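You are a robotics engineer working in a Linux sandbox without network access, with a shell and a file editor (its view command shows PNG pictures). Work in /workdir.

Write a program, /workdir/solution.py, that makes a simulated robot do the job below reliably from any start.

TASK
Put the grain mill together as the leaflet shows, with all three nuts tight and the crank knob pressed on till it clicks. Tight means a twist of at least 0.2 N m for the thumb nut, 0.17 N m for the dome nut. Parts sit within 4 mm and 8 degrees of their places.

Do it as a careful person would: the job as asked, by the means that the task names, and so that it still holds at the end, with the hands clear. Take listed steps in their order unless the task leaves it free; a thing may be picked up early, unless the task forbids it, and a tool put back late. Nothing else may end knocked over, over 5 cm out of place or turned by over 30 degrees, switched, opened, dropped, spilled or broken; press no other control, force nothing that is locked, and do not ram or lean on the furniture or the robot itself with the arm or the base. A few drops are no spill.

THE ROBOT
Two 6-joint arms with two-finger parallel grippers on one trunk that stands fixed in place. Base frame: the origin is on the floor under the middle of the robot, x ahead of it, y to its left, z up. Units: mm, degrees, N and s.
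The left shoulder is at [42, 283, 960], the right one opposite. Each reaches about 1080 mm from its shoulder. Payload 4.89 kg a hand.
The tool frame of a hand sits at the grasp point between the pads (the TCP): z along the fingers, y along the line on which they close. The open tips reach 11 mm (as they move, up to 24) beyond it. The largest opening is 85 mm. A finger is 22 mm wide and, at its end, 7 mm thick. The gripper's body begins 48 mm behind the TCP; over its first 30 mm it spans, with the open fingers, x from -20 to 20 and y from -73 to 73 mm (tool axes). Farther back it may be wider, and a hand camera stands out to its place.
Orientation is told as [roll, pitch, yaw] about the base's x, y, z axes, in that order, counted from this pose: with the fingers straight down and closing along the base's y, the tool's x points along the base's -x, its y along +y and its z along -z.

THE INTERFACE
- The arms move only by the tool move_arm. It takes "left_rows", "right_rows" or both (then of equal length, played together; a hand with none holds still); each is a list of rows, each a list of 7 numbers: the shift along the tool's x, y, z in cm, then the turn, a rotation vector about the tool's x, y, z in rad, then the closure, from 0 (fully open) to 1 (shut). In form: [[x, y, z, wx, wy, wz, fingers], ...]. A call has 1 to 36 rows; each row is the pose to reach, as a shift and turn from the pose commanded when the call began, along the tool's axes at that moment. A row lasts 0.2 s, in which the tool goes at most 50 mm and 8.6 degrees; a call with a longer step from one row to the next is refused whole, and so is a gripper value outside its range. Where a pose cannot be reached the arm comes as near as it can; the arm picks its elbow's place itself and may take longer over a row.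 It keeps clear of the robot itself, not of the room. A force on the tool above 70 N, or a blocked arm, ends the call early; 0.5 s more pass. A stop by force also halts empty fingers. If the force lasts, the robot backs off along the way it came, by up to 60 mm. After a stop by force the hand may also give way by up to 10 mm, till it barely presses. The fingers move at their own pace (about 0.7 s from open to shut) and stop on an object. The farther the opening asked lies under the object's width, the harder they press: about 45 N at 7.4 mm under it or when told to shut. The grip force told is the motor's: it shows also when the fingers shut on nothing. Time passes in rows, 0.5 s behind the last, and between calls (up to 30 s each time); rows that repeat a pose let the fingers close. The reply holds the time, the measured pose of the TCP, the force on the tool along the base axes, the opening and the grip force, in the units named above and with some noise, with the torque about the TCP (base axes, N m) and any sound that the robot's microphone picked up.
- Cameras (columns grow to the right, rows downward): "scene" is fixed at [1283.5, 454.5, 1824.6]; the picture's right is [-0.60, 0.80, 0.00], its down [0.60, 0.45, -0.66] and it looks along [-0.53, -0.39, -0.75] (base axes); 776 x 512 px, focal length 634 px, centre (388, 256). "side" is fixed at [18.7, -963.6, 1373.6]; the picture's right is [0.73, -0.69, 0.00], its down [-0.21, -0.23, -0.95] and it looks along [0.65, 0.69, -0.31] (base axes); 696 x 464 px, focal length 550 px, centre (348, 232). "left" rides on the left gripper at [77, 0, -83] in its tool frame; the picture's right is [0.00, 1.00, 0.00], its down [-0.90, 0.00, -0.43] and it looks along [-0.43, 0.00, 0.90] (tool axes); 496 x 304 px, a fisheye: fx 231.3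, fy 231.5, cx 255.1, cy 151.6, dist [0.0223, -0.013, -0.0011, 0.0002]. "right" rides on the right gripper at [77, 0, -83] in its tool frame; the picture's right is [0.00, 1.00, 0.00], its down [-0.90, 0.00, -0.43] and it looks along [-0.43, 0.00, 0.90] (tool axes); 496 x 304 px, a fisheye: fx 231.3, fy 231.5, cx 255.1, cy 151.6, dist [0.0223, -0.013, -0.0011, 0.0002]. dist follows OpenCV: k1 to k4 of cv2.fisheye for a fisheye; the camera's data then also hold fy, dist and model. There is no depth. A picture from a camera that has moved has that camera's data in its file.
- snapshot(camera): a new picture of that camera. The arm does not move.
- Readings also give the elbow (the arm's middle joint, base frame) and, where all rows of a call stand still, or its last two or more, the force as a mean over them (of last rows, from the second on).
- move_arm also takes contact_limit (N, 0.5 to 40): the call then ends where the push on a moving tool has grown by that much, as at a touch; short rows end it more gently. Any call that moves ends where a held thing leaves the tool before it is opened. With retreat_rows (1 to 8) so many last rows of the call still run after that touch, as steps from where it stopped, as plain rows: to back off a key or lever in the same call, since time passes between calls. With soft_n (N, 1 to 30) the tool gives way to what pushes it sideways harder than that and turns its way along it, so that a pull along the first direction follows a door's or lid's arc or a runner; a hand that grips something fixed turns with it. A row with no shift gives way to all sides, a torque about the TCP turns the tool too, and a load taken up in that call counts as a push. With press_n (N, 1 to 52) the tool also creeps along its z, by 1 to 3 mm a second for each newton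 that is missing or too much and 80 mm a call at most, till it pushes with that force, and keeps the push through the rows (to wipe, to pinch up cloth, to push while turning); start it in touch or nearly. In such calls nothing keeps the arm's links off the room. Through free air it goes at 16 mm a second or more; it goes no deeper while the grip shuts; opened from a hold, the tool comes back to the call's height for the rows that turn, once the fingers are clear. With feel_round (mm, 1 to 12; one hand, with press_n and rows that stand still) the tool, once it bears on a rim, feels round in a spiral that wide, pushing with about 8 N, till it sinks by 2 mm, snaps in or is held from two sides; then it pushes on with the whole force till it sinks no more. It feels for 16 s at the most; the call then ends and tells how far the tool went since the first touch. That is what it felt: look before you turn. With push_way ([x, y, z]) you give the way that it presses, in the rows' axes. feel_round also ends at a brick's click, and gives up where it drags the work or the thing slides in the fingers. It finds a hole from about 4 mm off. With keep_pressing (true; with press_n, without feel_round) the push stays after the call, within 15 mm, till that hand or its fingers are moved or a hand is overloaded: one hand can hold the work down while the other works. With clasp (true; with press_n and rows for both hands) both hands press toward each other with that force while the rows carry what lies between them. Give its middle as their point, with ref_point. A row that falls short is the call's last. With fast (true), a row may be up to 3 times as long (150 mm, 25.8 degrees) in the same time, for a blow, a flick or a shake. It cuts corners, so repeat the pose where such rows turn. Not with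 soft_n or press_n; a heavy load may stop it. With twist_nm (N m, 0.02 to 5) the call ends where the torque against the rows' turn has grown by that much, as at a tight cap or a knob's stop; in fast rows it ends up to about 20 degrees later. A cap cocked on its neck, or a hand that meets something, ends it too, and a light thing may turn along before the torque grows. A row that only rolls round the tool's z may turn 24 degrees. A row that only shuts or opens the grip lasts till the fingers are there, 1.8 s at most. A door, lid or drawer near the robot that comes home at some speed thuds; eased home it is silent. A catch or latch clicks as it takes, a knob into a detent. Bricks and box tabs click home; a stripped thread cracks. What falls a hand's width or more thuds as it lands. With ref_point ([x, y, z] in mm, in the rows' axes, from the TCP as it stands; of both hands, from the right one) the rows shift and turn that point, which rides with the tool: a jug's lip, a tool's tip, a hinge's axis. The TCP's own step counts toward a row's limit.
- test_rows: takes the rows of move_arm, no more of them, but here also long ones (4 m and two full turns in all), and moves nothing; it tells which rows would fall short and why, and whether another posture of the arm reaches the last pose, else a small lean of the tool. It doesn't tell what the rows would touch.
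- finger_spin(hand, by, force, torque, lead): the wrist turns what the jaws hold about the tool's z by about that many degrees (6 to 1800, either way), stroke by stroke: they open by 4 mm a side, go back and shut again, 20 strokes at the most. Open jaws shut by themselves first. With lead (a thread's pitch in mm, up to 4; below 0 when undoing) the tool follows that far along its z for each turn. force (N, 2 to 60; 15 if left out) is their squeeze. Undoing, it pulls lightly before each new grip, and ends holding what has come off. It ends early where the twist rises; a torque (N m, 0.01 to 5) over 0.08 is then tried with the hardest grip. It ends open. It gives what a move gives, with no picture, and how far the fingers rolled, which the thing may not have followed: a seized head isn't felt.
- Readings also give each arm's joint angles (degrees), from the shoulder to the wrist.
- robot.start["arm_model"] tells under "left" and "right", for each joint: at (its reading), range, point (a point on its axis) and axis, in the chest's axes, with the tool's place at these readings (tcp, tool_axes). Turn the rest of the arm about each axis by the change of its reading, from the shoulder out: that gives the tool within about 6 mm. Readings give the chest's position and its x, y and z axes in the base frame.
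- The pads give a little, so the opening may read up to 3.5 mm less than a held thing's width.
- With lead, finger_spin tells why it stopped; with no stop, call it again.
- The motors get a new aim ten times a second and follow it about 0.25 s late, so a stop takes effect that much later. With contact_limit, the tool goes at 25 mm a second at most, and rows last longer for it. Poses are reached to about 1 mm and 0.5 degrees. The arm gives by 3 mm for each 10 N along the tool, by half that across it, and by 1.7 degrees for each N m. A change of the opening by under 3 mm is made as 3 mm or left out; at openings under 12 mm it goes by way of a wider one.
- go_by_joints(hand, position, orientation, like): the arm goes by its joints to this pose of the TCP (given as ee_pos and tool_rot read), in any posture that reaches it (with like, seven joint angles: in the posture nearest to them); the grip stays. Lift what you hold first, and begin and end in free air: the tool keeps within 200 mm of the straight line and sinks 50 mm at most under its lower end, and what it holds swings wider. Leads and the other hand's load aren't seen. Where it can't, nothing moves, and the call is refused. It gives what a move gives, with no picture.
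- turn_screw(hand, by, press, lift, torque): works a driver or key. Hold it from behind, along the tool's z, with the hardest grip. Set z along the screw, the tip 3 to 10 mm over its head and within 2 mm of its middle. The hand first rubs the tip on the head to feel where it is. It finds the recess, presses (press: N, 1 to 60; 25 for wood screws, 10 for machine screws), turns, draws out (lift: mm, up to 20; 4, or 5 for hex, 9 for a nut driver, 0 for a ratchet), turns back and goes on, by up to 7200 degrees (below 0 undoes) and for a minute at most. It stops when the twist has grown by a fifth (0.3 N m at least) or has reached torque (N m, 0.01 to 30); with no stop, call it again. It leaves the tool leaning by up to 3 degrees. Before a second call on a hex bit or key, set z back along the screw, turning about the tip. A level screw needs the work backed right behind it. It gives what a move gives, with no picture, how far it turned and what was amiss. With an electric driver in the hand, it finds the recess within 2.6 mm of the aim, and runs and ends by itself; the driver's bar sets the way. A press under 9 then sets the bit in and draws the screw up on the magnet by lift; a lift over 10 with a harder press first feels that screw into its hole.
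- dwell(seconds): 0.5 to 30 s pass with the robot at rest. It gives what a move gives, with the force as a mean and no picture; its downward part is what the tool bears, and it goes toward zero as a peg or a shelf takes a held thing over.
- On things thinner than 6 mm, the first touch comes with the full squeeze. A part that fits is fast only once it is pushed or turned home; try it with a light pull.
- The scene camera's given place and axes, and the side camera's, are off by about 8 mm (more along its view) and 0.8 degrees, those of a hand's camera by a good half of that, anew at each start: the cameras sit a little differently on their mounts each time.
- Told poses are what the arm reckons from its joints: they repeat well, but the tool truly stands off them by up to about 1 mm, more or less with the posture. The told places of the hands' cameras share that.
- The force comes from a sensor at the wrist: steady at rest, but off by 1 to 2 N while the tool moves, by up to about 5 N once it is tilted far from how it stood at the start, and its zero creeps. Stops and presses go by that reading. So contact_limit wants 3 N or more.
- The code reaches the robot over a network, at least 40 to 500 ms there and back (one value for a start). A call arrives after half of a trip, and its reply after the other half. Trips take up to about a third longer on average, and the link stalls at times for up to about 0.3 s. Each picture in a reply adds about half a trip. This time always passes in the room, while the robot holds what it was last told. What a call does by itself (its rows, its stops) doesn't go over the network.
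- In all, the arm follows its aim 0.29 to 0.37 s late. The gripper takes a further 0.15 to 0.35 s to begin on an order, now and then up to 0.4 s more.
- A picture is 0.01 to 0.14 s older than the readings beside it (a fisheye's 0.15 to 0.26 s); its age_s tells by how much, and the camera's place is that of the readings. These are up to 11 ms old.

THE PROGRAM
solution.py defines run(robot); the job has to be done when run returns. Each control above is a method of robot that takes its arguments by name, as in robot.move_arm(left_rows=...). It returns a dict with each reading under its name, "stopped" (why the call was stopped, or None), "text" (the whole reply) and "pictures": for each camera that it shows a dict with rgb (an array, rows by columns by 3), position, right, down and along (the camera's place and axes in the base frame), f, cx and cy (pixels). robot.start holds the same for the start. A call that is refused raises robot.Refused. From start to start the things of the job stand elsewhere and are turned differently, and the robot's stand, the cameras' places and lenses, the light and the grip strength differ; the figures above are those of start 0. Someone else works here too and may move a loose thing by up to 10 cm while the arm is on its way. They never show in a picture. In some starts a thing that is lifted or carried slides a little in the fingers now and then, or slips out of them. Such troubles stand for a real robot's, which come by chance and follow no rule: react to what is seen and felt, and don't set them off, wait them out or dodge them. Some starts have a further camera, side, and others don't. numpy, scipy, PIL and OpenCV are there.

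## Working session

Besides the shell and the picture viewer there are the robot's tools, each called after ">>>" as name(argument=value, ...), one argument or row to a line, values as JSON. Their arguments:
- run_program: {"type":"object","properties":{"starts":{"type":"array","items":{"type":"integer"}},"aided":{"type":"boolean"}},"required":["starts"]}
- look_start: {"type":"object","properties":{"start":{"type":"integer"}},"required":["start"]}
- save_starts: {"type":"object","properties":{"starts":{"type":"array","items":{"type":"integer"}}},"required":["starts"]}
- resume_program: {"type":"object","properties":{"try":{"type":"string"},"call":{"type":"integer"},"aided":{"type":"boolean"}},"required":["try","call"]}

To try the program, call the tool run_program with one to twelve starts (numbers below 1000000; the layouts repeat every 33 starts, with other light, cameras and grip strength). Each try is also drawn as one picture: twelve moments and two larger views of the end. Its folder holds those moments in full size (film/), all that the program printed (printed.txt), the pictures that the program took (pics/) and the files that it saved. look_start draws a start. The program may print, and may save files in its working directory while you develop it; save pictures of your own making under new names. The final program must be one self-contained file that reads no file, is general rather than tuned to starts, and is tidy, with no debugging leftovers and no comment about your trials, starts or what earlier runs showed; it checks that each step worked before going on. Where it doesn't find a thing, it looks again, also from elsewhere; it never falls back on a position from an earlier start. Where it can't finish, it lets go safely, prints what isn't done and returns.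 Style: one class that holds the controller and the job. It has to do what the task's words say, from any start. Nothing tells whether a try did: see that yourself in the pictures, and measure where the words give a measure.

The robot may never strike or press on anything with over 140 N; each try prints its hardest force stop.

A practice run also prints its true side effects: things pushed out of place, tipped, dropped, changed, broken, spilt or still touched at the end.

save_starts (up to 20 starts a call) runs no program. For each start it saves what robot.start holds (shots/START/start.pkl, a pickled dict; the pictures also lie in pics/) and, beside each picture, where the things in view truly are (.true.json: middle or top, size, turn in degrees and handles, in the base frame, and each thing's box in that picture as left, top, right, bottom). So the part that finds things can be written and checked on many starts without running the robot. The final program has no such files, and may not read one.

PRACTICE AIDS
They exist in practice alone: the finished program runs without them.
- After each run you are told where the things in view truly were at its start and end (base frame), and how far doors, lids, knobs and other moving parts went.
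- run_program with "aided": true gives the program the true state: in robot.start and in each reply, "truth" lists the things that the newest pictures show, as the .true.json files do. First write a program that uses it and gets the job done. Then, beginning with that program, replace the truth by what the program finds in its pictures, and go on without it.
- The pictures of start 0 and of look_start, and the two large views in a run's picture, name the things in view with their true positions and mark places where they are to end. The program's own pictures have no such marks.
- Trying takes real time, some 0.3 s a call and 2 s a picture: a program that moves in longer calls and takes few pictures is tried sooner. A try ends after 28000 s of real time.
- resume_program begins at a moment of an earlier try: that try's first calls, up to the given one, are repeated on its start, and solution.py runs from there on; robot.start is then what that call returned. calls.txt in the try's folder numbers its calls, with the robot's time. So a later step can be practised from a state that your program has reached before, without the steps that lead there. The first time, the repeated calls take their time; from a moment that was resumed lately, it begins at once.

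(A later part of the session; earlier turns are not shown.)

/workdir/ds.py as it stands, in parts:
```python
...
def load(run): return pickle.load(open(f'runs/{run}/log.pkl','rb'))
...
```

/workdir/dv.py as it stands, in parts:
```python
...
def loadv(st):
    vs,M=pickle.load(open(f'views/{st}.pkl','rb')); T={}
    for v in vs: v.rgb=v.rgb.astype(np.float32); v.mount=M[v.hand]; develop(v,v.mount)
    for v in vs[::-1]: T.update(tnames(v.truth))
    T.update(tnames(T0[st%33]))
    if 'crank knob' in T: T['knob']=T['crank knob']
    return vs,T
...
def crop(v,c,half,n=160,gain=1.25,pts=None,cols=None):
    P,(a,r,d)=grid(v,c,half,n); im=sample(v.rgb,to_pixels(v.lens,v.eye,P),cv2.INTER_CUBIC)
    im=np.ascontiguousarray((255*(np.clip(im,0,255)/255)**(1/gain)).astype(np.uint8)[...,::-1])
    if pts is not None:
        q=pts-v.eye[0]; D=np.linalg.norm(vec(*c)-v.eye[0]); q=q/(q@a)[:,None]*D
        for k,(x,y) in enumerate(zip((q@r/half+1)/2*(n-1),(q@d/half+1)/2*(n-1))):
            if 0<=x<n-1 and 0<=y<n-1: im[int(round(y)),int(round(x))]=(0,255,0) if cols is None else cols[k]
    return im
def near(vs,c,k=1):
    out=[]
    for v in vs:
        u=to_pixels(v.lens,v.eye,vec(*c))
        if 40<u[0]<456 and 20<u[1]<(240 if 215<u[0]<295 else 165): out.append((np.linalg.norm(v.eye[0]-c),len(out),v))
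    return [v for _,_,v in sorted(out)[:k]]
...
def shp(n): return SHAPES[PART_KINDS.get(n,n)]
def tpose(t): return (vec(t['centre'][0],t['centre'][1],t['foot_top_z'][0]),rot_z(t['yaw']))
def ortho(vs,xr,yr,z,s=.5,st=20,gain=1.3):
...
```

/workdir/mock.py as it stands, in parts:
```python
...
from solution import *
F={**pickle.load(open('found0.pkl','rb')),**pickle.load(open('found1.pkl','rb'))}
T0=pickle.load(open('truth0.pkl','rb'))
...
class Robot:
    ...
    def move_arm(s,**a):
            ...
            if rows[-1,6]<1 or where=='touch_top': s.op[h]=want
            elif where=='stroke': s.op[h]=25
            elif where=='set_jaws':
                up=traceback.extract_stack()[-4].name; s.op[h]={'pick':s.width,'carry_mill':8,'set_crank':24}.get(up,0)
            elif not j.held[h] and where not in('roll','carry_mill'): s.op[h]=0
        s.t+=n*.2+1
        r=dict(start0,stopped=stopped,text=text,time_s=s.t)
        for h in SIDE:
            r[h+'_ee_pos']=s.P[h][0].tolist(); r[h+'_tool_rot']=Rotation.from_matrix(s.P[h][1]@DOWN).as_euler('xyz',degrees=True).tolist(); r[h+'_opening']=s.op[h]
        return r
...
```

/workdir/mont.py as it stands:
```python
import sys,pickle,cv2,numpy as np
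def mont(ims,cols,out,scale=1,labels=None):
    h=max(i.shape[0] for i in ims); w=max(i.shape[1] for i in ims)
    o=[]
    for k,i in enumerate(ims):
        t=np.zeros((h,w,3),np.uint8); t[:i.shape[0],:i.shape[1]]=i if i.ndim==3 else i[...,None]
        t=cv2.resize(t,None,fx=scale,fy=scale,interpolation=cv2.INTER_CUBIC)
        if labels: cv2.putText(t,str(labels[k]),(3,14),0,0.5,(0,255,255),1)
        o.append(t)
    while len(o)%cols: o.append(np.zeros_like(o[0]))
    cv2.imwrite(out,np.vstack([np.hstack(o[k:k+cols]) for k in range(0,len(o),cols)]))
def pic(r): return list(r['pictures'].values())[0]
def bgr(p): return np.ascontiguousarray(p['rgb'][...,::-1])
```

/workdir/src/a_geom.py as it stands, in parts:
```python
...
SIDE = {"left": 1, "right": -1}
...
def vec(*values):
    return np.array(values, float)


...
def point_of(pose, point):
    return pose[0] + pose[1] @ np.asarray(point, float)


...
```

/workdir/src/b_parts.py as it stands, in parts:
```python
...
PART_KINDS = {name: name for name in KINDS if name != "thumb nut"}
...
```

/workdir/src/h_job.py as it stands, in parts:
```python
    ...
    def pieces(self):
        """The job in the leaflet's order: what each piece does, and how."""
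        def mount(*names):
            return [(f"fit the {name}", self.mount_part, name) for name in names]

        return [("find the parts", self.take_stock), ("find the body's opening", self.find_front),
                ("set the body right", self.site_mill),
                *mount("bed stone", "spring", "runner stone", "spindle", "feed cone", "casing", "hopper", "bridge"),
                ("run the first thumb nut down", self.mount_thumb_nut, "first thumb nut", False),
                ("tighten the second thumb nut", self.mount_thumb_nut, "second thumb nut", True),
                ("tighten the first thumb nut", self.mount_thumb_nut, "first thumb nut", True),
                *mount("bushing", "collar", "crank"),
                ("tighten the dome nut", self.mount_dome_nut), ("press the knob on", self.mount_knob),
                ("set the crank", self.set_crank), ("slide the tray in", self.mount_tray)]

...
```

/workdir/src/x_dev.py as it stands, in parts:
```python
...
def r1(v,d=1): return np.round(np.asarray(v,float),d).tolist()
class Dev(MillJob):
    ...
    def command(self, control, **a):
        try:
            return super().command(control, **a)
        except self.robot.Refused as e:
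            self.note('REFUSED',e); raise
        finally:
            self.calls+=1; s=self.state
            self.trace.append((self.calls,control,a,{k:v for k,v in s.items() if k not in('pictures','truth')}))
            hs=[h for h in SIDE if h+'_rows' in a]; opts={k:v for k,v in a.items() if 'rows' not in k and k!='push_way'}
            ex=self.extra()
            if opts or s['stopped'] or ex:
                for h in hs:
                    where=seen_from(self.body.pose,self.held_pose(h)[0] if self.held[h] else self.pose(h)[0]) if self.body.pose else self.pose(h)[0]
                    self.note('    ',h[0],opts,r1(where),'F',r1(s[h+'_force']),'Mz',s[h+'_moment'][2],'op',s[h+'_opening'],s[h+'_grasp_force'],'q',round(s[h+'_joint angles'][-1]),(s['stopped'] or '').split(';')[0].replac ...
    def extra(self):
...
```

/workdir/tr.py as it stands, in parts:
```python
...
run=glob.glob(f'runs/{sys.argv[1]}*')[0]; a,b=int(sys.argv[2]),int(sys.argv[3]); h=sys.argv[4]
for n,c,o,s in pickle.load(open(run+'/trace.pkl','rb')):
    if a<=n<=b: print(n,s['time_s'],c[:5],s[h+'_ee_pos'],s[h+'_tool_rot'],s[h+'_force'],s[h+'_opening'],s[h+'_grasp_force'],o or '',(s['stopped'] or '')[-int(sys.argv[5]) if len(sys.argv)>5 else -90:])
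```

View /workdir/v.png

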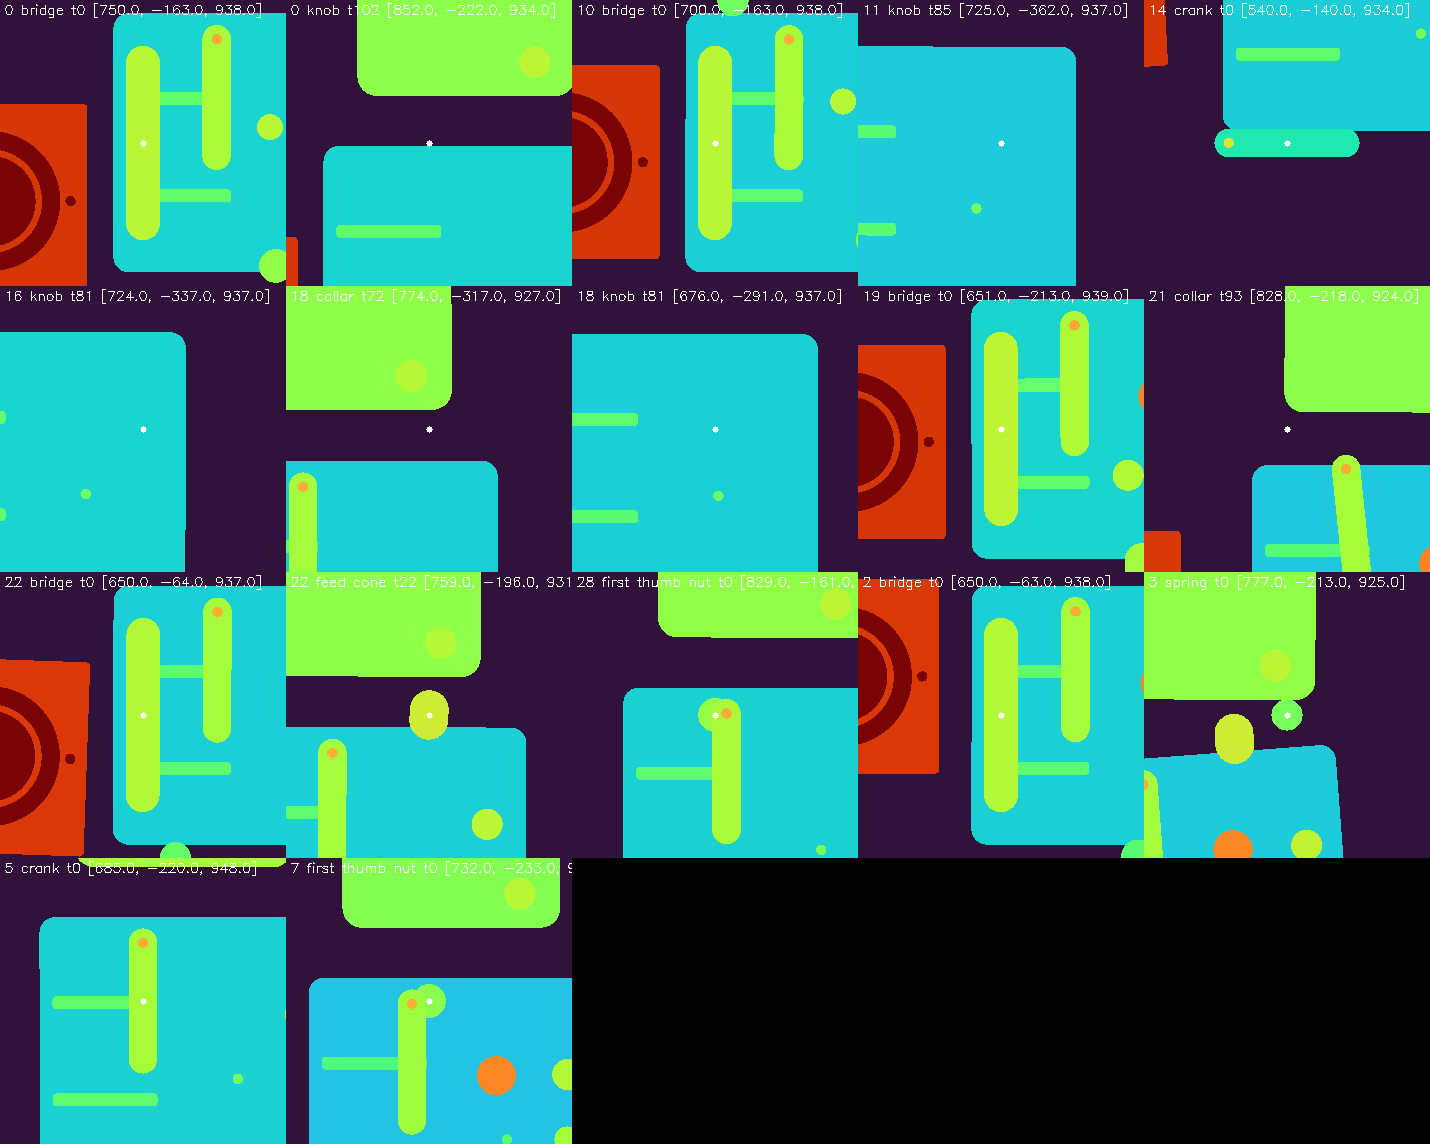

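```bash
cd /workdir; python3 - <<'E'
from dv import *
from ds import hcat,vcat
cases=[(0,'knob'),(11,'knob'),(16,'knob'),(18,'knob'),(18,'collar'),(21,'collar'),(22,'feed cone'),(28,'first thumb nut'),(7,'first thumb nut'),(3,'spring'),(5,'crank'),(14,'crank')]
F={**pickle.load(open('found0.pkl','rb')),**pickle.load(open('found1.pkl','rb'))}
ims=[]
for l,n in cases:
    s=l+33; vs,T=loadv(s); p=F[s][n]; c=point_of(p,shp(n).centre)
    t=min([t for m,t in T.items() if PART_KINDS.get(m)==PART_KINDS[n]],key=lambda t:np.linalg.norm(vec(*t['centre'])-c))
    print(l,n,r1(c,0),r1(p[1][:,2],2),'truth',t['centre'],t['tilt'],t['foot_top_z'], 'crank',T['crank']['centre'],T['crank']['tilt'])
    two=near(vs,c,2); im=np.hstack([crop(v,c,60,170) for v in two]); cv2.putText(im,f'{l} {n}',(3,12),0,.45,(0,255,255)); ims.append(im)
cv2.imwrite('v.png',np.vstack([np.hstack(ims[k:k+4]) for k in range(0,12,4)]))
for r in ('011','009','010','008'):
    T=pickle.load(open(glob.glob(f'runs/{r}*')[0]+'/trace.pkl','rb')) if glob.glob(f'runs/{r}*/trace.pkl') else []
    print(r,[(n,h[0],s[h+'_opening'],s[h+'_force'][2],s[h+'_moment']) for n,c,a,s in T for h in SIDE if s[h+'_grasp_force']>15 and not a and 25<s[h+'_opening']<27][:6])
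E
```

```text
Traceback (most recent call last):
  File "<stdin>", line 8, in <module>
ValueError: min() iterable argument is empty
```

View /workdir/v.png

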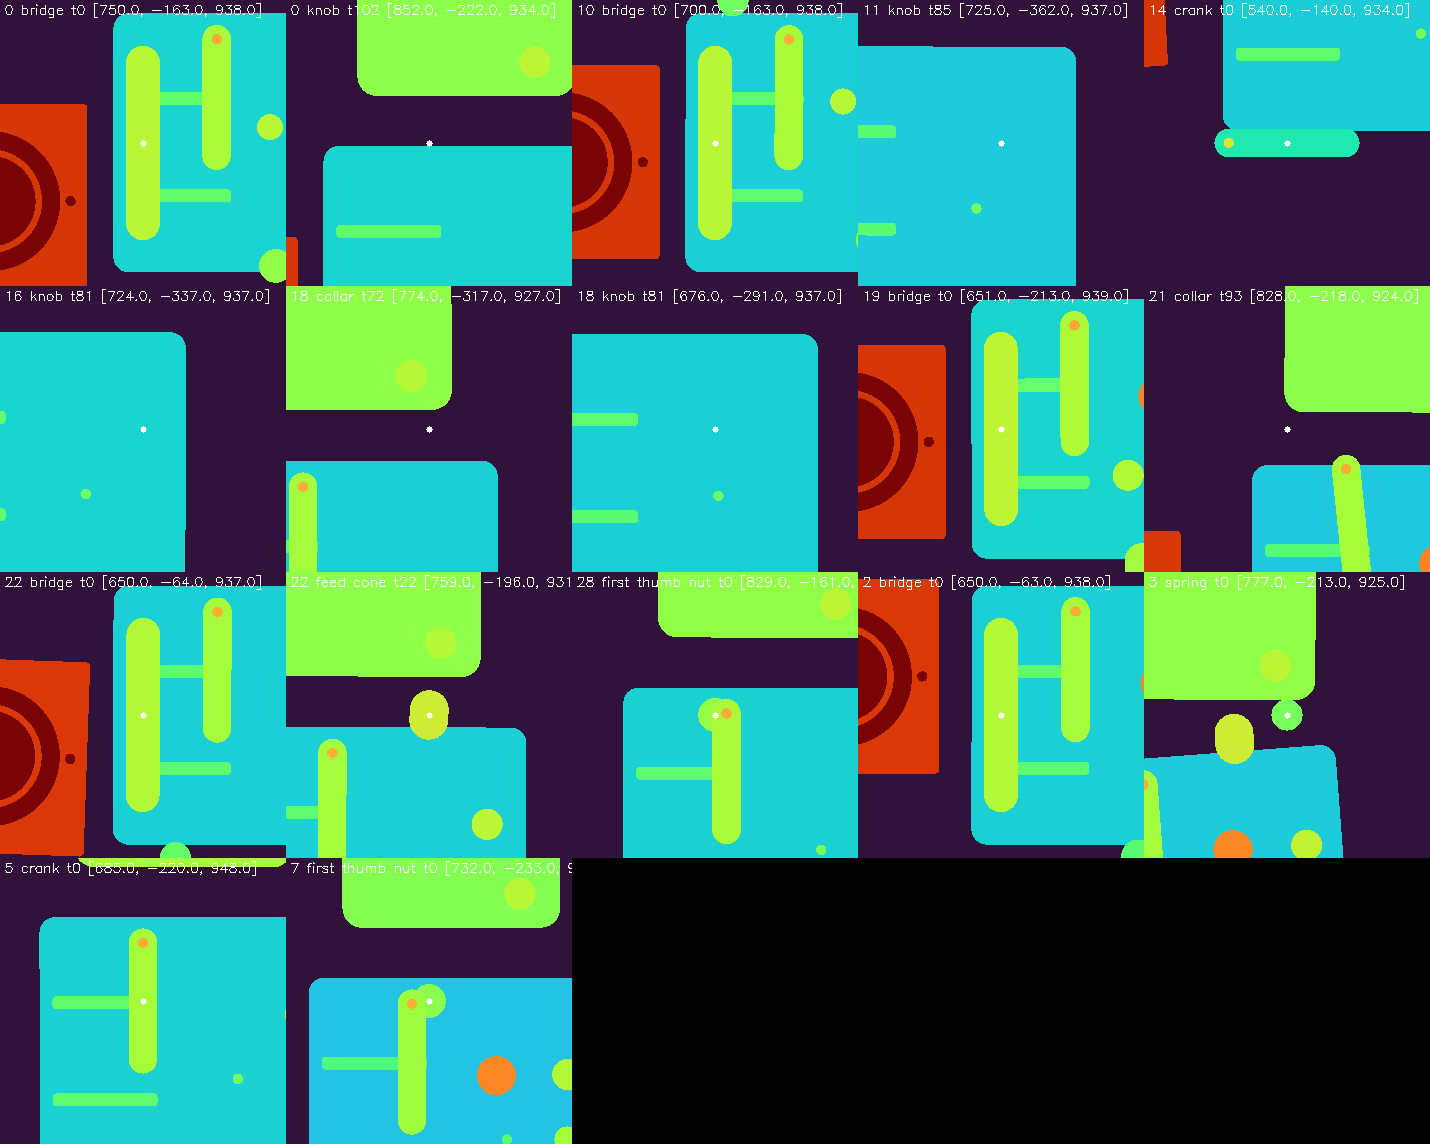

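```bash
cd /workdir; cat > t.py <<'E'
from dv import *
cases=[(0,'knob'),(11,'knob'),(16,'knob'),(18,'knob'),(18,'collar'),(21,'collar'),(22,'feed cone'),(28,'first thumb nut'),(7,'first thumb nut'),(3,'spring'),(5,'crank'),(14,'crank')]
F={**pickle.load(open('found0.pkl','rb')),**pickle.load(open('found1.pkl','rb'))}
ims=[]
for l,n in cases:
    s=l+33; vs,T=loadv(s); p=F[s][n]; c=point_of(p,shp(n).centre)
    t=min([t for m,t in T.items() if PART_KINDS.get(m)==PART_KINDS[n]],key=lambda t:np.linalg.norm(vec(*t['centre'])-c),default=None)
    print(l,n,r1(c,0),r1(p[1][:,2],2),'truth',t and (t['centre'],t['tilt'],t['foot_top_z']))
    two=near(vs,c,2); im=np.hstack([crop(v,c,60,170) for v in two]); cv2.putText(im,f'{l} {n}',(3,12),0,.45,(0,255,255)); ims.append(im)
cv2.imwrite('v.png',np.vstack([np.hstack(ims[k:k+4]) for k in range(0,12,4)]))
for r in ('011','009','010','008'):
    T=pickle.load(open(glob.glob(f'runs/{r}*')[0]+'/trace.pkl','rb')) if glob.glob(f'runs/{r}*/trace.pkl') else []
    print(r,[(n,h[0],s[h+'_opening'],s[h+'_force'][2],s[h+'_moment']) for n,c,a,s in T for h in SIDE if s[h+'_grasp_force']>15 and not a and 25<s[h+'_opening']<27][:6])
E
python3 t.py
```

```text
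0 knob [852.0, -222.0, 934.0] [0.98, 0.05, -0.21] truth None
11 knob [725.0, -362.0, 937.0] [0.1, -0.99, 0.09] truth None
16 knob [724.0, -337.0, 937.0] [0.98, 0.1, 0.15] truth None
18 knob [676.0, -291.0, 937.0] [0.23, -0.96, 0.16] truth None
18 collar [774.0, -317.0, 927.0] [0.94, 0.12, 0.31] truth ([773.0, -318.0, 925.0], 90, [911.0, 939.0])
21 collar [828.0, -218.0, 924.0] [0.03, -1.0, -0.05] truth ([824.0, -217.0, 925.0], 90, [912.0, 937.0])
22 feed cone [759.0, -196.0, 931.0] [0.37, -0.02, 0.93] truth ([759.0, -195.0, 931.0], 25, [913.0, 949.0])
28 first thumb nut [829.0, -161.0, 931.0] [-0.0, -0.0, 1.0] truth ([829.0, -161.0, 930.0], 0, [923.0, 938.0])
7 first thumb nut [732.0, -233.0, 929.0] [-0.0, -0.0, 1.0] truth ([732.0, -233.0, 930.0], 0, [923.0, 938.0])
3 spring [777.0, -213.0, 925.0] [0.0, -0.0, 1.0] truth ([776.0, -212.0, 927.0], 90, [912.0, 941.0])
5 crank [685.0, -220.0, 948.0] [-0.0, -0.0, 1.0] truth ([640.0, -220.0, 948.0], 0, [933.0, 963.0])
14 crank [540.0, -140.0, 934.0] [0.0, 0.0, 1.0] truth ([536.0, -185.0, 933.0], 24, [915.0, 951.0])
011 [(91, 'r', 26.0, 1.2, [0.01, -0.1, -0.01]), (92, 'r', 26.0, 0.0, [-0.06, -0.03, -0.01])]
009 []
010 []
008 []
```

View /workdir/v.png

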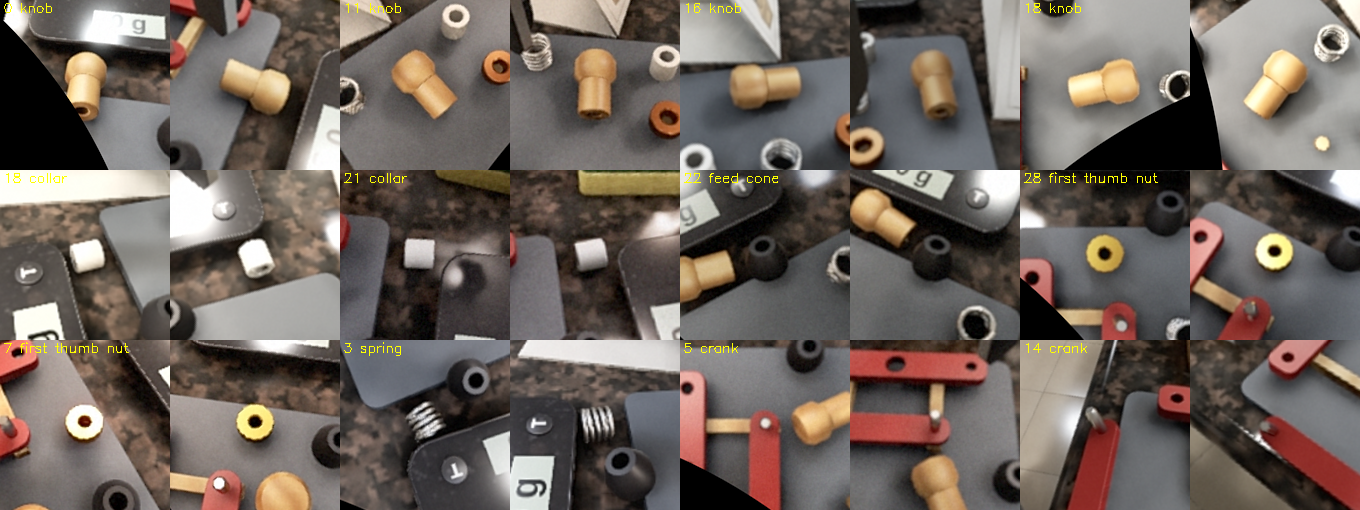

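```bash
cd /workdir/src; ls -la; wc -l *.py
```

```text
total 160
drwxr-xr-x 2 agent agent  4096 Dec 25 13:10 .
drwxr-xr-x 9 agent agent  4096 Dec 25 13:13 ..
-rw-r--r-- 1 agent agent  8370 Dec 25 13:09 a_geom.py
-rw-r--r-- 1 agent agent  8679 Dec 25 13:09 b_parts.py
-rw-r--r-- 1 agent agent  7412 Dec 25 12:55 c_see.py
-rw-r--r-- 1 agent agent 12036 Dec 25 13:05 c_shape.py
-rw-r--r-- 1 agent agent  4279 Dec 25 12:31 d_fit.py
-rw-r--r-- 1 agent agent 14881 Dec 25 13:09 d_search.py
-rw-r--r-- 1 agent agent 14696 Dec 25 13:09 e_motion.py
-rw-r--r-- 1 agent agent 15521 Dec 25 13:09 f_look.py
-rw-r--r-- 1 agent agent 11889 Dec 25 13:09 g_handle.py
-rw-r--r-- 1 agent agent 14203 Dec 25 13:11 h_job.py
-rw-r--r-- 1 agent agent  6039 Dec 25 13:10 x_dev.py
-rw-r--r-- 1 agent agent  1661 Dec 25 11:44 y_data.py
-rw-r--r-- 1 agent agent  2113 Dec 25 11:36 y_exp.py
-rw-r--r-- 1 agent agent    72 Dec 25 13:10 y_full.py
-rw-r--r-- 1 agent agent  1004 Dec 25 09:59 y_servo.py
   225 a_geom.py
   143 b_parts.py
   145 c_see.py
   203 c_shape.py
    75 d_fit.py
   275 d_search.py
   274 e_motion.py
   284 f_look.py
   205 g_handle.py
   299 h_job.py
    85 x_dev.py
    24 y_data.py
    33 y_exp.py
     4 y_full.py
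    20 y_servo.py
  2294 total
```

```bash
cd /workdir/src; cat a_geom.py b_parts.py
```

```text
"""Assembles the hand grain mill with two arms, seeing through the hand cameras."""
from itertools import product
from types import SimpleNamespace as Record

import cv2
import numpy as np
from scipy.optimize import least_squares, linear_sum_assignment
from scipy.spatial.transform import Rotation

# Units: mm, N, degrees. A pose is a pair (position, rotation matrix).
COUNTER = 915.0
MAT = COUNTER + 8
SIDE = {"left": 1, "right": -1}
OTHER = {"left": "right", "right": "left"}
UP = np.array([0.0, 0.0, 1.0])
DOWN = np.diag([-1.0, 1.0, -1.0])
FULL_OPENING = 85.3
ARM_SPAN = 812.0


# ---------------------------------------------------------------- geometry

def vec(*values):
    return np.array(values, float)


def unit(v):
    return v / np.maximum(np.linalg.norm(v, axis=-1, keepdims=True), 1e-9)


def turn(vector):
    """Rotation matrices of rotation vectors given in degrees."""
    vector = np.asarray(vector, float)
    flat = Rotation.from_rotvec(vector.reshape(-1, 3), degrees=True).as_matrix()
    return flat.reshape(vector.shape + (3,))


def turn_of(matrix):
    return Rotation.from_matrix(matrix).as_rotvec(degrees=True)


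def rot_y(angle):
    return turn(np.multiply.outer(angle, [0, 1, 0]))


def rot_z(angle):
    return turn(np.multiply.outer(angle, UP))


def wrap(angle, period=360):
    return (angle + period / 2) % period - period / 2


def apply(matrix, v):
    return np.einsum("...ij,...j->...i", matrix, v)


def compose(a, b):
    return a[0] + apply(a[1], b[0]), a[1] @ b[1]


def inverse(pose):
    back = np.swapaxes(pose[1], -1, -2)
    return -apply(back, pose[0]), back


def raised(pose, height):
    return pose[0] + np.multiply.outer(height, UP), pose[1]


def carried(pose, points):
    """Points of a frame in the frame's parent; both may be stacks."""
    return pose[0][..., None, :] + points @ np.swapaxes(pose[1], -1, -2)


def slant(matrix):
    """Angle between a frame's z and the vertical, upward."""
    return np.degrees(np.arccos(np.clip(matrix[..., 2, 2], -1, 1)))


def angle_between(a, b):
    return np.degrees(np.arccos(np.clip((unit(a) * unit(b)).sum(-1), -1, 1)))


def split_turn(matrix):
    """Splits a rotation into a yaw, followed by a tilt (a level rotation vector)."""
    tilt = unit(np.cross(UP, matrix[:, 2])) * slant(matrix)
    rest = turn(-tilt) @ matrix
    return np.degrees(np.arctan2(rest[1, 0], rest[0, 0])), tilt


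def yaw_of(matrix):
    return split_turn(matrix)[0]


def levelled(pose):
    """The same pose of a round thing, spun about its own z till its y is level."""
    x, y, _ = pose[1][:, 2]
    return pose[0], rot_z(np.degrees(np.arctan2(y, x))) @ rot_y(slant(pose[1]))


def spun(poses, spins):
    """A stack of the poses, each spun about its own z by each of the angles."""
    return (np.repeat([pose[0] for pose in poses], len(spins), 0), np.vstack([pose[1] @ rot_z(spins) for pose in poses]))


def placed(x=0.0, y=0.0, z=0.0, yaw=0.0):
    return vec(x, y, z), rot_z(yaw)


def point_of(pose, point):
    return pose[0] + pose[1] @ np.asarray(point, float)


def circle(radius, height, count):
    angle = np.arange(count) * 2 * np.pi / count
    return np.column_stack([radius * np.cos(angle), radius * np.sin(angle), np.full(count, float(height))])


# ---------------------------------------------------------------- the arms

def arm_posture(hand, pose):
    """Inverse kinematics: how far the arm is stretched, its wrist's angles and joints' places."""
    side, (position, matrix) = SIDE[hand], pose
    shoulder = vec(60, 420 * side, 960)
    along = matrix[..., 2]
    wrist = position - 242 * along
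    x, y = np.moveaxis((wrist - shoulder)[..., :2], -1, 0)
    heading = np.arctan2(y, x) + side * np.arcsin(np.minimum(133.3 / np.hypot(x, y), 1))
    normal = np.stack([-np.sin(heading), np.cos(heading), 0 * heading], -1)
    link = unit(np.cross(along, normal))
    inner = wrist - 100 * link
    forearm = inner + 133.3 * side * normal
    roll = np.arctan2(-side * (link * matrix[..., 1]).sum(-1), -(link * matrix[..., 0]).sum(-1))
    return Record(span=np.linalg.norm(forearm - shoulder, axis=-1), roll=np.degrees(roll),
                  skew=np.degrees(np.arcsin(np.clip((along * normal).sum(-1), -1, 1))),
                  pitch=np.degrees(np.arcsin(link[..., 2])),
                  joints=np.stack([wrist, inner, forearm], -2))


def reach_margin(hand, pose):
    """Room, in about mm, between a tool pose and the arm's limits; below zero it is out of reach."""
    arm = arm_posture(hand, pose)
    return np.min([ARM_SPAN - arm.span, arm.span - 330, 2 * (170 - abs(arm.roll)),
                   2 * (66 - abs(arm.skew)), 2 * (arm.pitch + 55)], axis=0)


def nearer_hand(point):
    return "left" if point[1] > 0 else "right"


def tip_reach(opening):
    """How far the fingertips stand beyond the TCP."""
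    return np.sqrt(57.15 ** 2 - (opening / 2 - 5.6) ** 2) - 32.5


def closure_for(opening):
    return float(np.clip(1 - opening / FULL_OPENING, 0, 1))


def upright(hand, tips, opening, roll):
    """The tool pose that points straight down with the fingertips at a point and the wrist rolled so."""
    position = tips + tip_reach(opening) * UP
    return position, DOWN @ rot_z(roll - arm_posture(hand, (position, DOWN)).roll)


def gripper_balls(opening):
    """The gripper as balls (x, y, z, radius) in the tool frame; the first twelve are the fingertips."""
    half, tip = opening / 2, tip_reach(opening)
    swing = 0.585 - np.arcsin((half - 5.6) / 57.15)
    corner = vec(30.6 + 32 * np.cos(swing), -83.4 + 32 * np.sin(swing))
    side = [(x, half + 3.5, tip - z, 3.5) for x in (-8, 0, 8) for z in (3.2, 9)]
    tips = len(side)
    side += [(x, half + 5.3, tip - z, 5.3) for x in (-6, 6) for z in (16, 24, 32)]
    side += [(x, half + 14, tip - 42, 8) for x in (-6, 6)]
    side += [(x, y, z, 6) for x in (-13.5, 13.5) for y, z in np.linspace((12.7, -77), (half + 7, tip - 44), 6)]
    side += [(x, y, z, 9) for x in (-5, 5) for y, z in np.linspace((half + 24, tip - 52), corner, 4)]
    side += [(x, y, -54, 6) for x in (-14, 14) for y in (6, 18)]
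    side += [(0, y, -z, 20) for y in (8, 22) for z in (68, 85, 100)]
    side = np.array(side, float)
    mirror = side * [1, -1, 1, 1]
    body = [(0, 0, -z, 43) for z in (128, 155, 185, 215)]
    body += [(-40, 0, -97, 21), (-40, 0, -112, 21), (83, 0, -100, 27), (55, 0, -118, 15)]
    return np.vstack([side[:tips], mirror[:tips], side[tips:], mirror[tips:], body])


def hand_balls(hand, pose, balls):
    """Centres and radii of the tool's balls and the wrist's housings at these tool poses."""
    centres = np.concatenate([carried(pose, balls[:, :3]), arm_posture(hand, pose).joints], -2)
    return centres, np.append(balls[:, 3], [58, 58, 58])


# ---------------------------------------------------------------- obstacles

def block(centre, top, half=(0, 0), yaw=0, radius=0, hollow=0):
    """An upright prism that is solid below its top: a box, a disc or a ring."""
    ring, wall = ((radius + hollow) / 2, (radius - hollow) / 2) if hollow else (0, radius)
    return [centre[0], centre[1], np.radians(yaw), half[0], half[1], ring, wall, top]


COUNTER_BLOCK = block((700, 0), COUNTER, half=(2000, 2000), radius=5)


def block_offsets(blocks, centres):
    """For each point and block, the level distance to the block and the height over its top."""
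    x, y, yaw, half_x, half_y, ring, wall, top = np.asarray(blocks, np.float32).T
    centres = centres.astype(np.float32)
    dx, dy = centres[..., :1] - x, centres[..., 1:2] - y
    u = np.maximum(abs(dx * np.cos(yaw) + dy * np.sin(yaw)) - half_x, 0)
    v = np.maximum(abs(dy * np.cos(yaw) - dx * np.sin(yaw)) - half_y, 0)
    return abs(np.sqrt(u * u + v * v) - ring) - wall, centres[..., 2:] - top


def gaps(blocks, centres, radii):
    """Each ball's distance to the nearest block."""
    aside, above = block_offsets(blocks, centres)
    outside = np.sqrt(np.maximum(aside, 0) ** 2 + np.maximum(above, 0) ** 2)
    return (outside + np.minimum(np.maximum(aside, above), 0)).min(-1) - radii


def lift_needed(blocks, centres, radii):
    """How far a set of balls must rise (or may sink) to clear all blocks."""
    aside, above = block_offsets(blocks, centres)
    room = radii[:, None] ** 2 - np.maximum(aside, 0) ** 2
    return np.where(room > 0, np.sqrt(np.maximum(room, 0)) - above, -1e4).max((-2, -1))


# ---------------------------------------------------------------- the parts
# A part's frame has its origin under its middle, z up as it sits in the mill.

def side_grips(width, floors, leans, rim=-9, walls=(0,), shift=0.0, along=(0,), yaws=(0,)):
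    """Grips across a part, or on its wall, with the pads' lowest corner at one of the floors.

    What stands round the seat reaches up to rim, so from a lower grip the part has to drop home.
    A shift toward the hand keeps the pads off the ground where the part lies on its side."""
    grips = []
    for (rank, floor), lean, wall, x, yaw in product(enumerate(floors), leans, walls, along, yaws):
        matrix = rot_z(yaw) @ rot_y(lean) @ DOWN
        focus = rot_z(yaw) @ vec(shift * np.sign(lean), wall, floor + 11 * (abs(matrix[2, 0]) + abs(matrix[2, 2])))
        grips.append(Record(pose=(focus + rot_z(yaws[0])[:, 0] * x - matrix[:, 2] * (tip_reach(width) - 11), matrix),
                            drop=max(rim + 1.5 - floor, 0), cost=abs(lean) / 15 + 2 * rank + shift / 2))
    return grips


def round_kind(radius, height, width, grips, hollow=0, play=14, reversible=False):
    size = min(radius / 2, 6)
    rings = [circle(radius - size, z, int(radius / size * 3)) for z in (size, height - size)]
    balls = np.column_stack([np.vstack(rings), np.full(2 * len(rings[0]), size * 1.2)])
    spins = np.arange(0.0, 360, 15)
    return Record(width=width, play=play, grips=grips, spins=spins, fits=spins, balls=balls, height=height,
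                  solids=[box((0, 0, 0), (0, 0, height), radius, hollow)], round=True, reversible=reversible)


def box(low, high, radius=0, hollow=0):
    low, high = vec(*low), vec(*high)
    return Record(centre=(low + high) / 2, half=(high - low) / 2, radius=radius, hollow=hollow)


def boxy_kind(solids, width, grips, spins, play=14, fits=None):
    balls = []
    for solid in solids:
        axes = [np.linspace(-half, half, int(half / 10) + 2) if half else [0] for half in solid.half]
        points = np.stack(np.meshgrid(*axes), -1).reshape(-1, 3)
        balls += [(*(solid.centre + point), solid.radius + 1) for point in points]
    return Record(width=width, play=play, grips=grips, spins=vec(*spins), fits=vec(*fits or spins), balls=np.array(balls),
                  solids=solids, height=max(solid.centre[2] + solid.half[2] for solid in solids), round=False, reversible=False)


def part_blocks(kind, pose):
    blocks = []
    for solid in kind.solids:
        centre, axis = carried(pose, solid.centre[None])[0], pose[1][:, 2]
        top = centre[2] + abs(pose[1][2]) @ solid.half + solid.radius * np.linalg.norm(axis[:2])
        along = pose[1][:, 0] if solid.half[0] else axis
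        yaw = np.degrees(np.arctan2(along[1], along[0]))
        half = abs(rot_z(-yaw) @ pose[1])[:2] @ solid.half
        if solid.radius and abs(axis[2]) < 0.5:
            blocks.append(block(centre, top, half + vec(abs(axis[2]), 1) * solid.radius, yaw))
        else:
            blocks.append(block(centre, top, half, yaw, solid.radius, solid.hollow))
    return blocks


POST = 62.0
PIN = 90.0
SQUARE = (0, 90, 180, 270)
LEANS = (0, -15, 15, -25, 30, 45, 60)
STEEP = (45, -45, 60, 35)
KINDS = {
    "body": boxy_kind([box((-72, -72, 0), (72, 72, 75), 3)] + [box((x, 0, 75), (x, 0, 197), 4) for x in (-POST, POST)],
                      8, [], [0]),
    "bed stone": round_kind(35, 20, 70, side_grips(70, [4, 9], LEANS), play=15),
    "spring": round_kind(12, 20, 23, side_grips(23, [10], LEANS, 20) + side_grips(23, [6], STEEP, 20, shift=5.5),
                         reversible=True),
    "runner stone": round_kind(35, 22, 70, side_grips(70, [4, 9], LEANS), play=15),
    "spindle": boxy_kind([box((0, 0, 0), (0, 0, 177), 5.5)], 10, side_grips(10, [128], (0, -30, 30, -45, 45, 60)),
                         SQUARE, play=24),
    "feed cone": round_kind(15, 22, 30, side_grips(30, [2], (-20, -25, -30, 30, 45, 60)) + side_grips(30, [1], STEEP, shift=3)),
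    "casing": round_kind(50, 50, 10, side_grips(10, [41], (-45, -30, 30, 45, 60), 42, (-45, 45)), 40, play=14),
    "hopper": round_kind(54, 57, 5, side_grips(5, [47], (-45, -30, -20, 20, 30, 45), walls=(-53, 53)), 50, play=12),
    "bridge": boxy_kind([box((-62, 0, 0), (62, 0, 10), 13)], 26,
                        side_grips(26, [1.5], (0, -15, 15), along=(-31, 31), yaws=(0, 180))
                        + side_grips(26, [-2, 1], (-45, -30, 30, 45), along=(-15, 0, 15), yaws=(0, 180)), (0, 180)),
    "thumb nut": round_kind(13, 15, 25.5, side_grips(25.5, [3, 0], LEANS) + side_grips(25.5, [0], STEEP, shift=4.5)),
    "bushing": round_kind(12, 19, 23, side_grips(23, [9], LEANS, 9) + side_grips(23, [4.5], STEEP, 9, shift=5.5)),
    "collar": round_kind(10, 20, 19.5, side_grips(19.5, [4, 9], LEANS) + side_grips(19.5, [2], STEEP, shift=7),
                         reversible=True),
    "crank": boxy_kind([box((0, 0, 0), (PIN, 0, 8), 11), box((PIN, 0, 8), (PIN, 0, 30), 4)], 22,
                       side_grips(22, [-1.5, 1], (0, -15, 15, -30, 30, -45, 45), along=(30, 45), yaws=(0, 180)), (0,),
                       fits=SQUARE),
    "dome nut": round_kind(12, 21, 23.5, side_grips(23.5, [3, 0], LEANS) + side_grips(23.5, [-1], STEEP, shift=5.5)),
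    "knob": round_kind(15, 47, 30, side_grips(30, [23], LEANS) + side_grips(30, [20], STEEP, shift=3)),
    "tray": boxy_kind([box((-48, -46.5, 0), (48, 76.5, 40)), box((-56, -56.5, 0), (56, -46.5, 46)),
                       box((0, -69, 0), (0, -60, 31), 8)], 5,
                      side_grips(5, [11], (0, -15, 15, -30, 30), walls=(-45.6, 45.6), along=(-12,), yaws=(90, -90)),
                      (0,), play=20),
}
PART_KINDS = {name: name for name in KINDS if name != "thumb nut"}
PART_KINDS.update({"first thumb nut": "thumb nut", "second thumb nut": "thumb nut"})

# What else stands there: its place from the small board's middle, and the room that it takes up.
FIXTURES = {
    "small board": Record(place=vec(0, 0, 0), solids=[
        box((-88, -103, 0), (88, 103, 8), 12), box((-25, -38, 0), (-25, -38, 20), 4),
        box((-43, 27, 0), (-39, 102, 18), 3), box((32, 27, 0), (36, 102, 18), 3)]),
    "long board": Record(place=vec(10, 570, 0), solids=[
        box((-88, -218, 0), (88, 218, 8), 12), box((45, -70, 0), (75, -40, 38))]),
    "scale": Record(place=vec(140, 5, 0), solids=[
        box((13, -69, 0), (200, 69, 21), 15), box((24, -53, 0), (24, -53, 30), 12),
        box((6, 415, 0), (260, 900, 48)), box((35, 260, 0), (260, 900, 150))]),
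    "sponge": Record(place=vec(180, 185, 0), solids=[box((-48, -33, 0), (48, 33, 34))]),
    "leaflet": Record(place=vec(12, -121, 0), solids=[
        box((back - 4, -432, 0), (200, 5, 1.54 * back + 16)) for back in range(0, 170, 10)]),
}


def step(name, on, seat, gates, mouth=None, around=40, keyed=False):
    """A step of the leaflet: the part goes to a seat on another, through narrow places at these heights over it.

    The seat is measured by what shows around its mouth; a keyed part has a square at its last narrow place."""
    return Record(name=name, on=on, seat=placed(*seat), gates=vec(*gates), around=around, keyed=keyed,
                  mouth=vec(*mouth or (0, 0, KINDS[on].height)))


STEPS = {each.name: each for each in [
    step("bed stone", "body", (0, 0, 75), (6,), (0, 0, 75), 110),
    step("spring", "bed stone", (0, 0, 0), (20,)),
    step("runner stone", "body", (0, 0, 95), (6,), (0, 0, 75), 110),
    step("spindle", "runner stone", (0, 0, -37), (59, 18), keyed=True),
    step("feed cone", "spindle", (0, 0, 59), (118, 104, 96)),
    step("casing", "body", (0, 0, 75), (42,), (0, 0, 75), 110),
    step("hopper", "casing", (0, 0, 43), (18, 7), around=55),
    step("bridge", "body", (0, 0, 175), (60, 22), around=75),
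    step("first thumb nut", "body", (POST, 0, 192.5), (4.5,), (POST, 0, 197)),
    step("second thumb nut", "body", (-POST, 0, 192.5), (4.5,), (-POST, 0, 197)),
    step("bushing", "spindle", (0, 0, 118), (59, 45, 37, 9)),
    step("collar", "spindle", (0, 0, 137), (40, 26, 18)),
    step("crank", "spindle", (0, 0, 157), (20, 6), keyed=True),
    step("dome nut", "spindle", (0, 0, 171.3), (5.7,)),
    step("knob", "crank", (PIN, 0, 10), (20,), (PIN, 0, 30)),
    step("tray", "body", (0, -84, 11.4), (0,), (0, -75, 40), 90),
]}

# A nut's pitch, its height when down, the twist that it gets, and the opening with which fingertips bear on its top.
THUMB_THREAD = Record(pitch=1.25, home=185, twist=0.28, opening=0, bearing=15)
THREADS = {"first thumb nut": THUMB_THREAD, "second thumb nut": THUMB_THREAD,
           "dome nut": Record(pitch=1.0, home=223, twist=0.25, opening=17, bearing=18)}
TRAY_HOME = placed(0, -28.5, 10)
```

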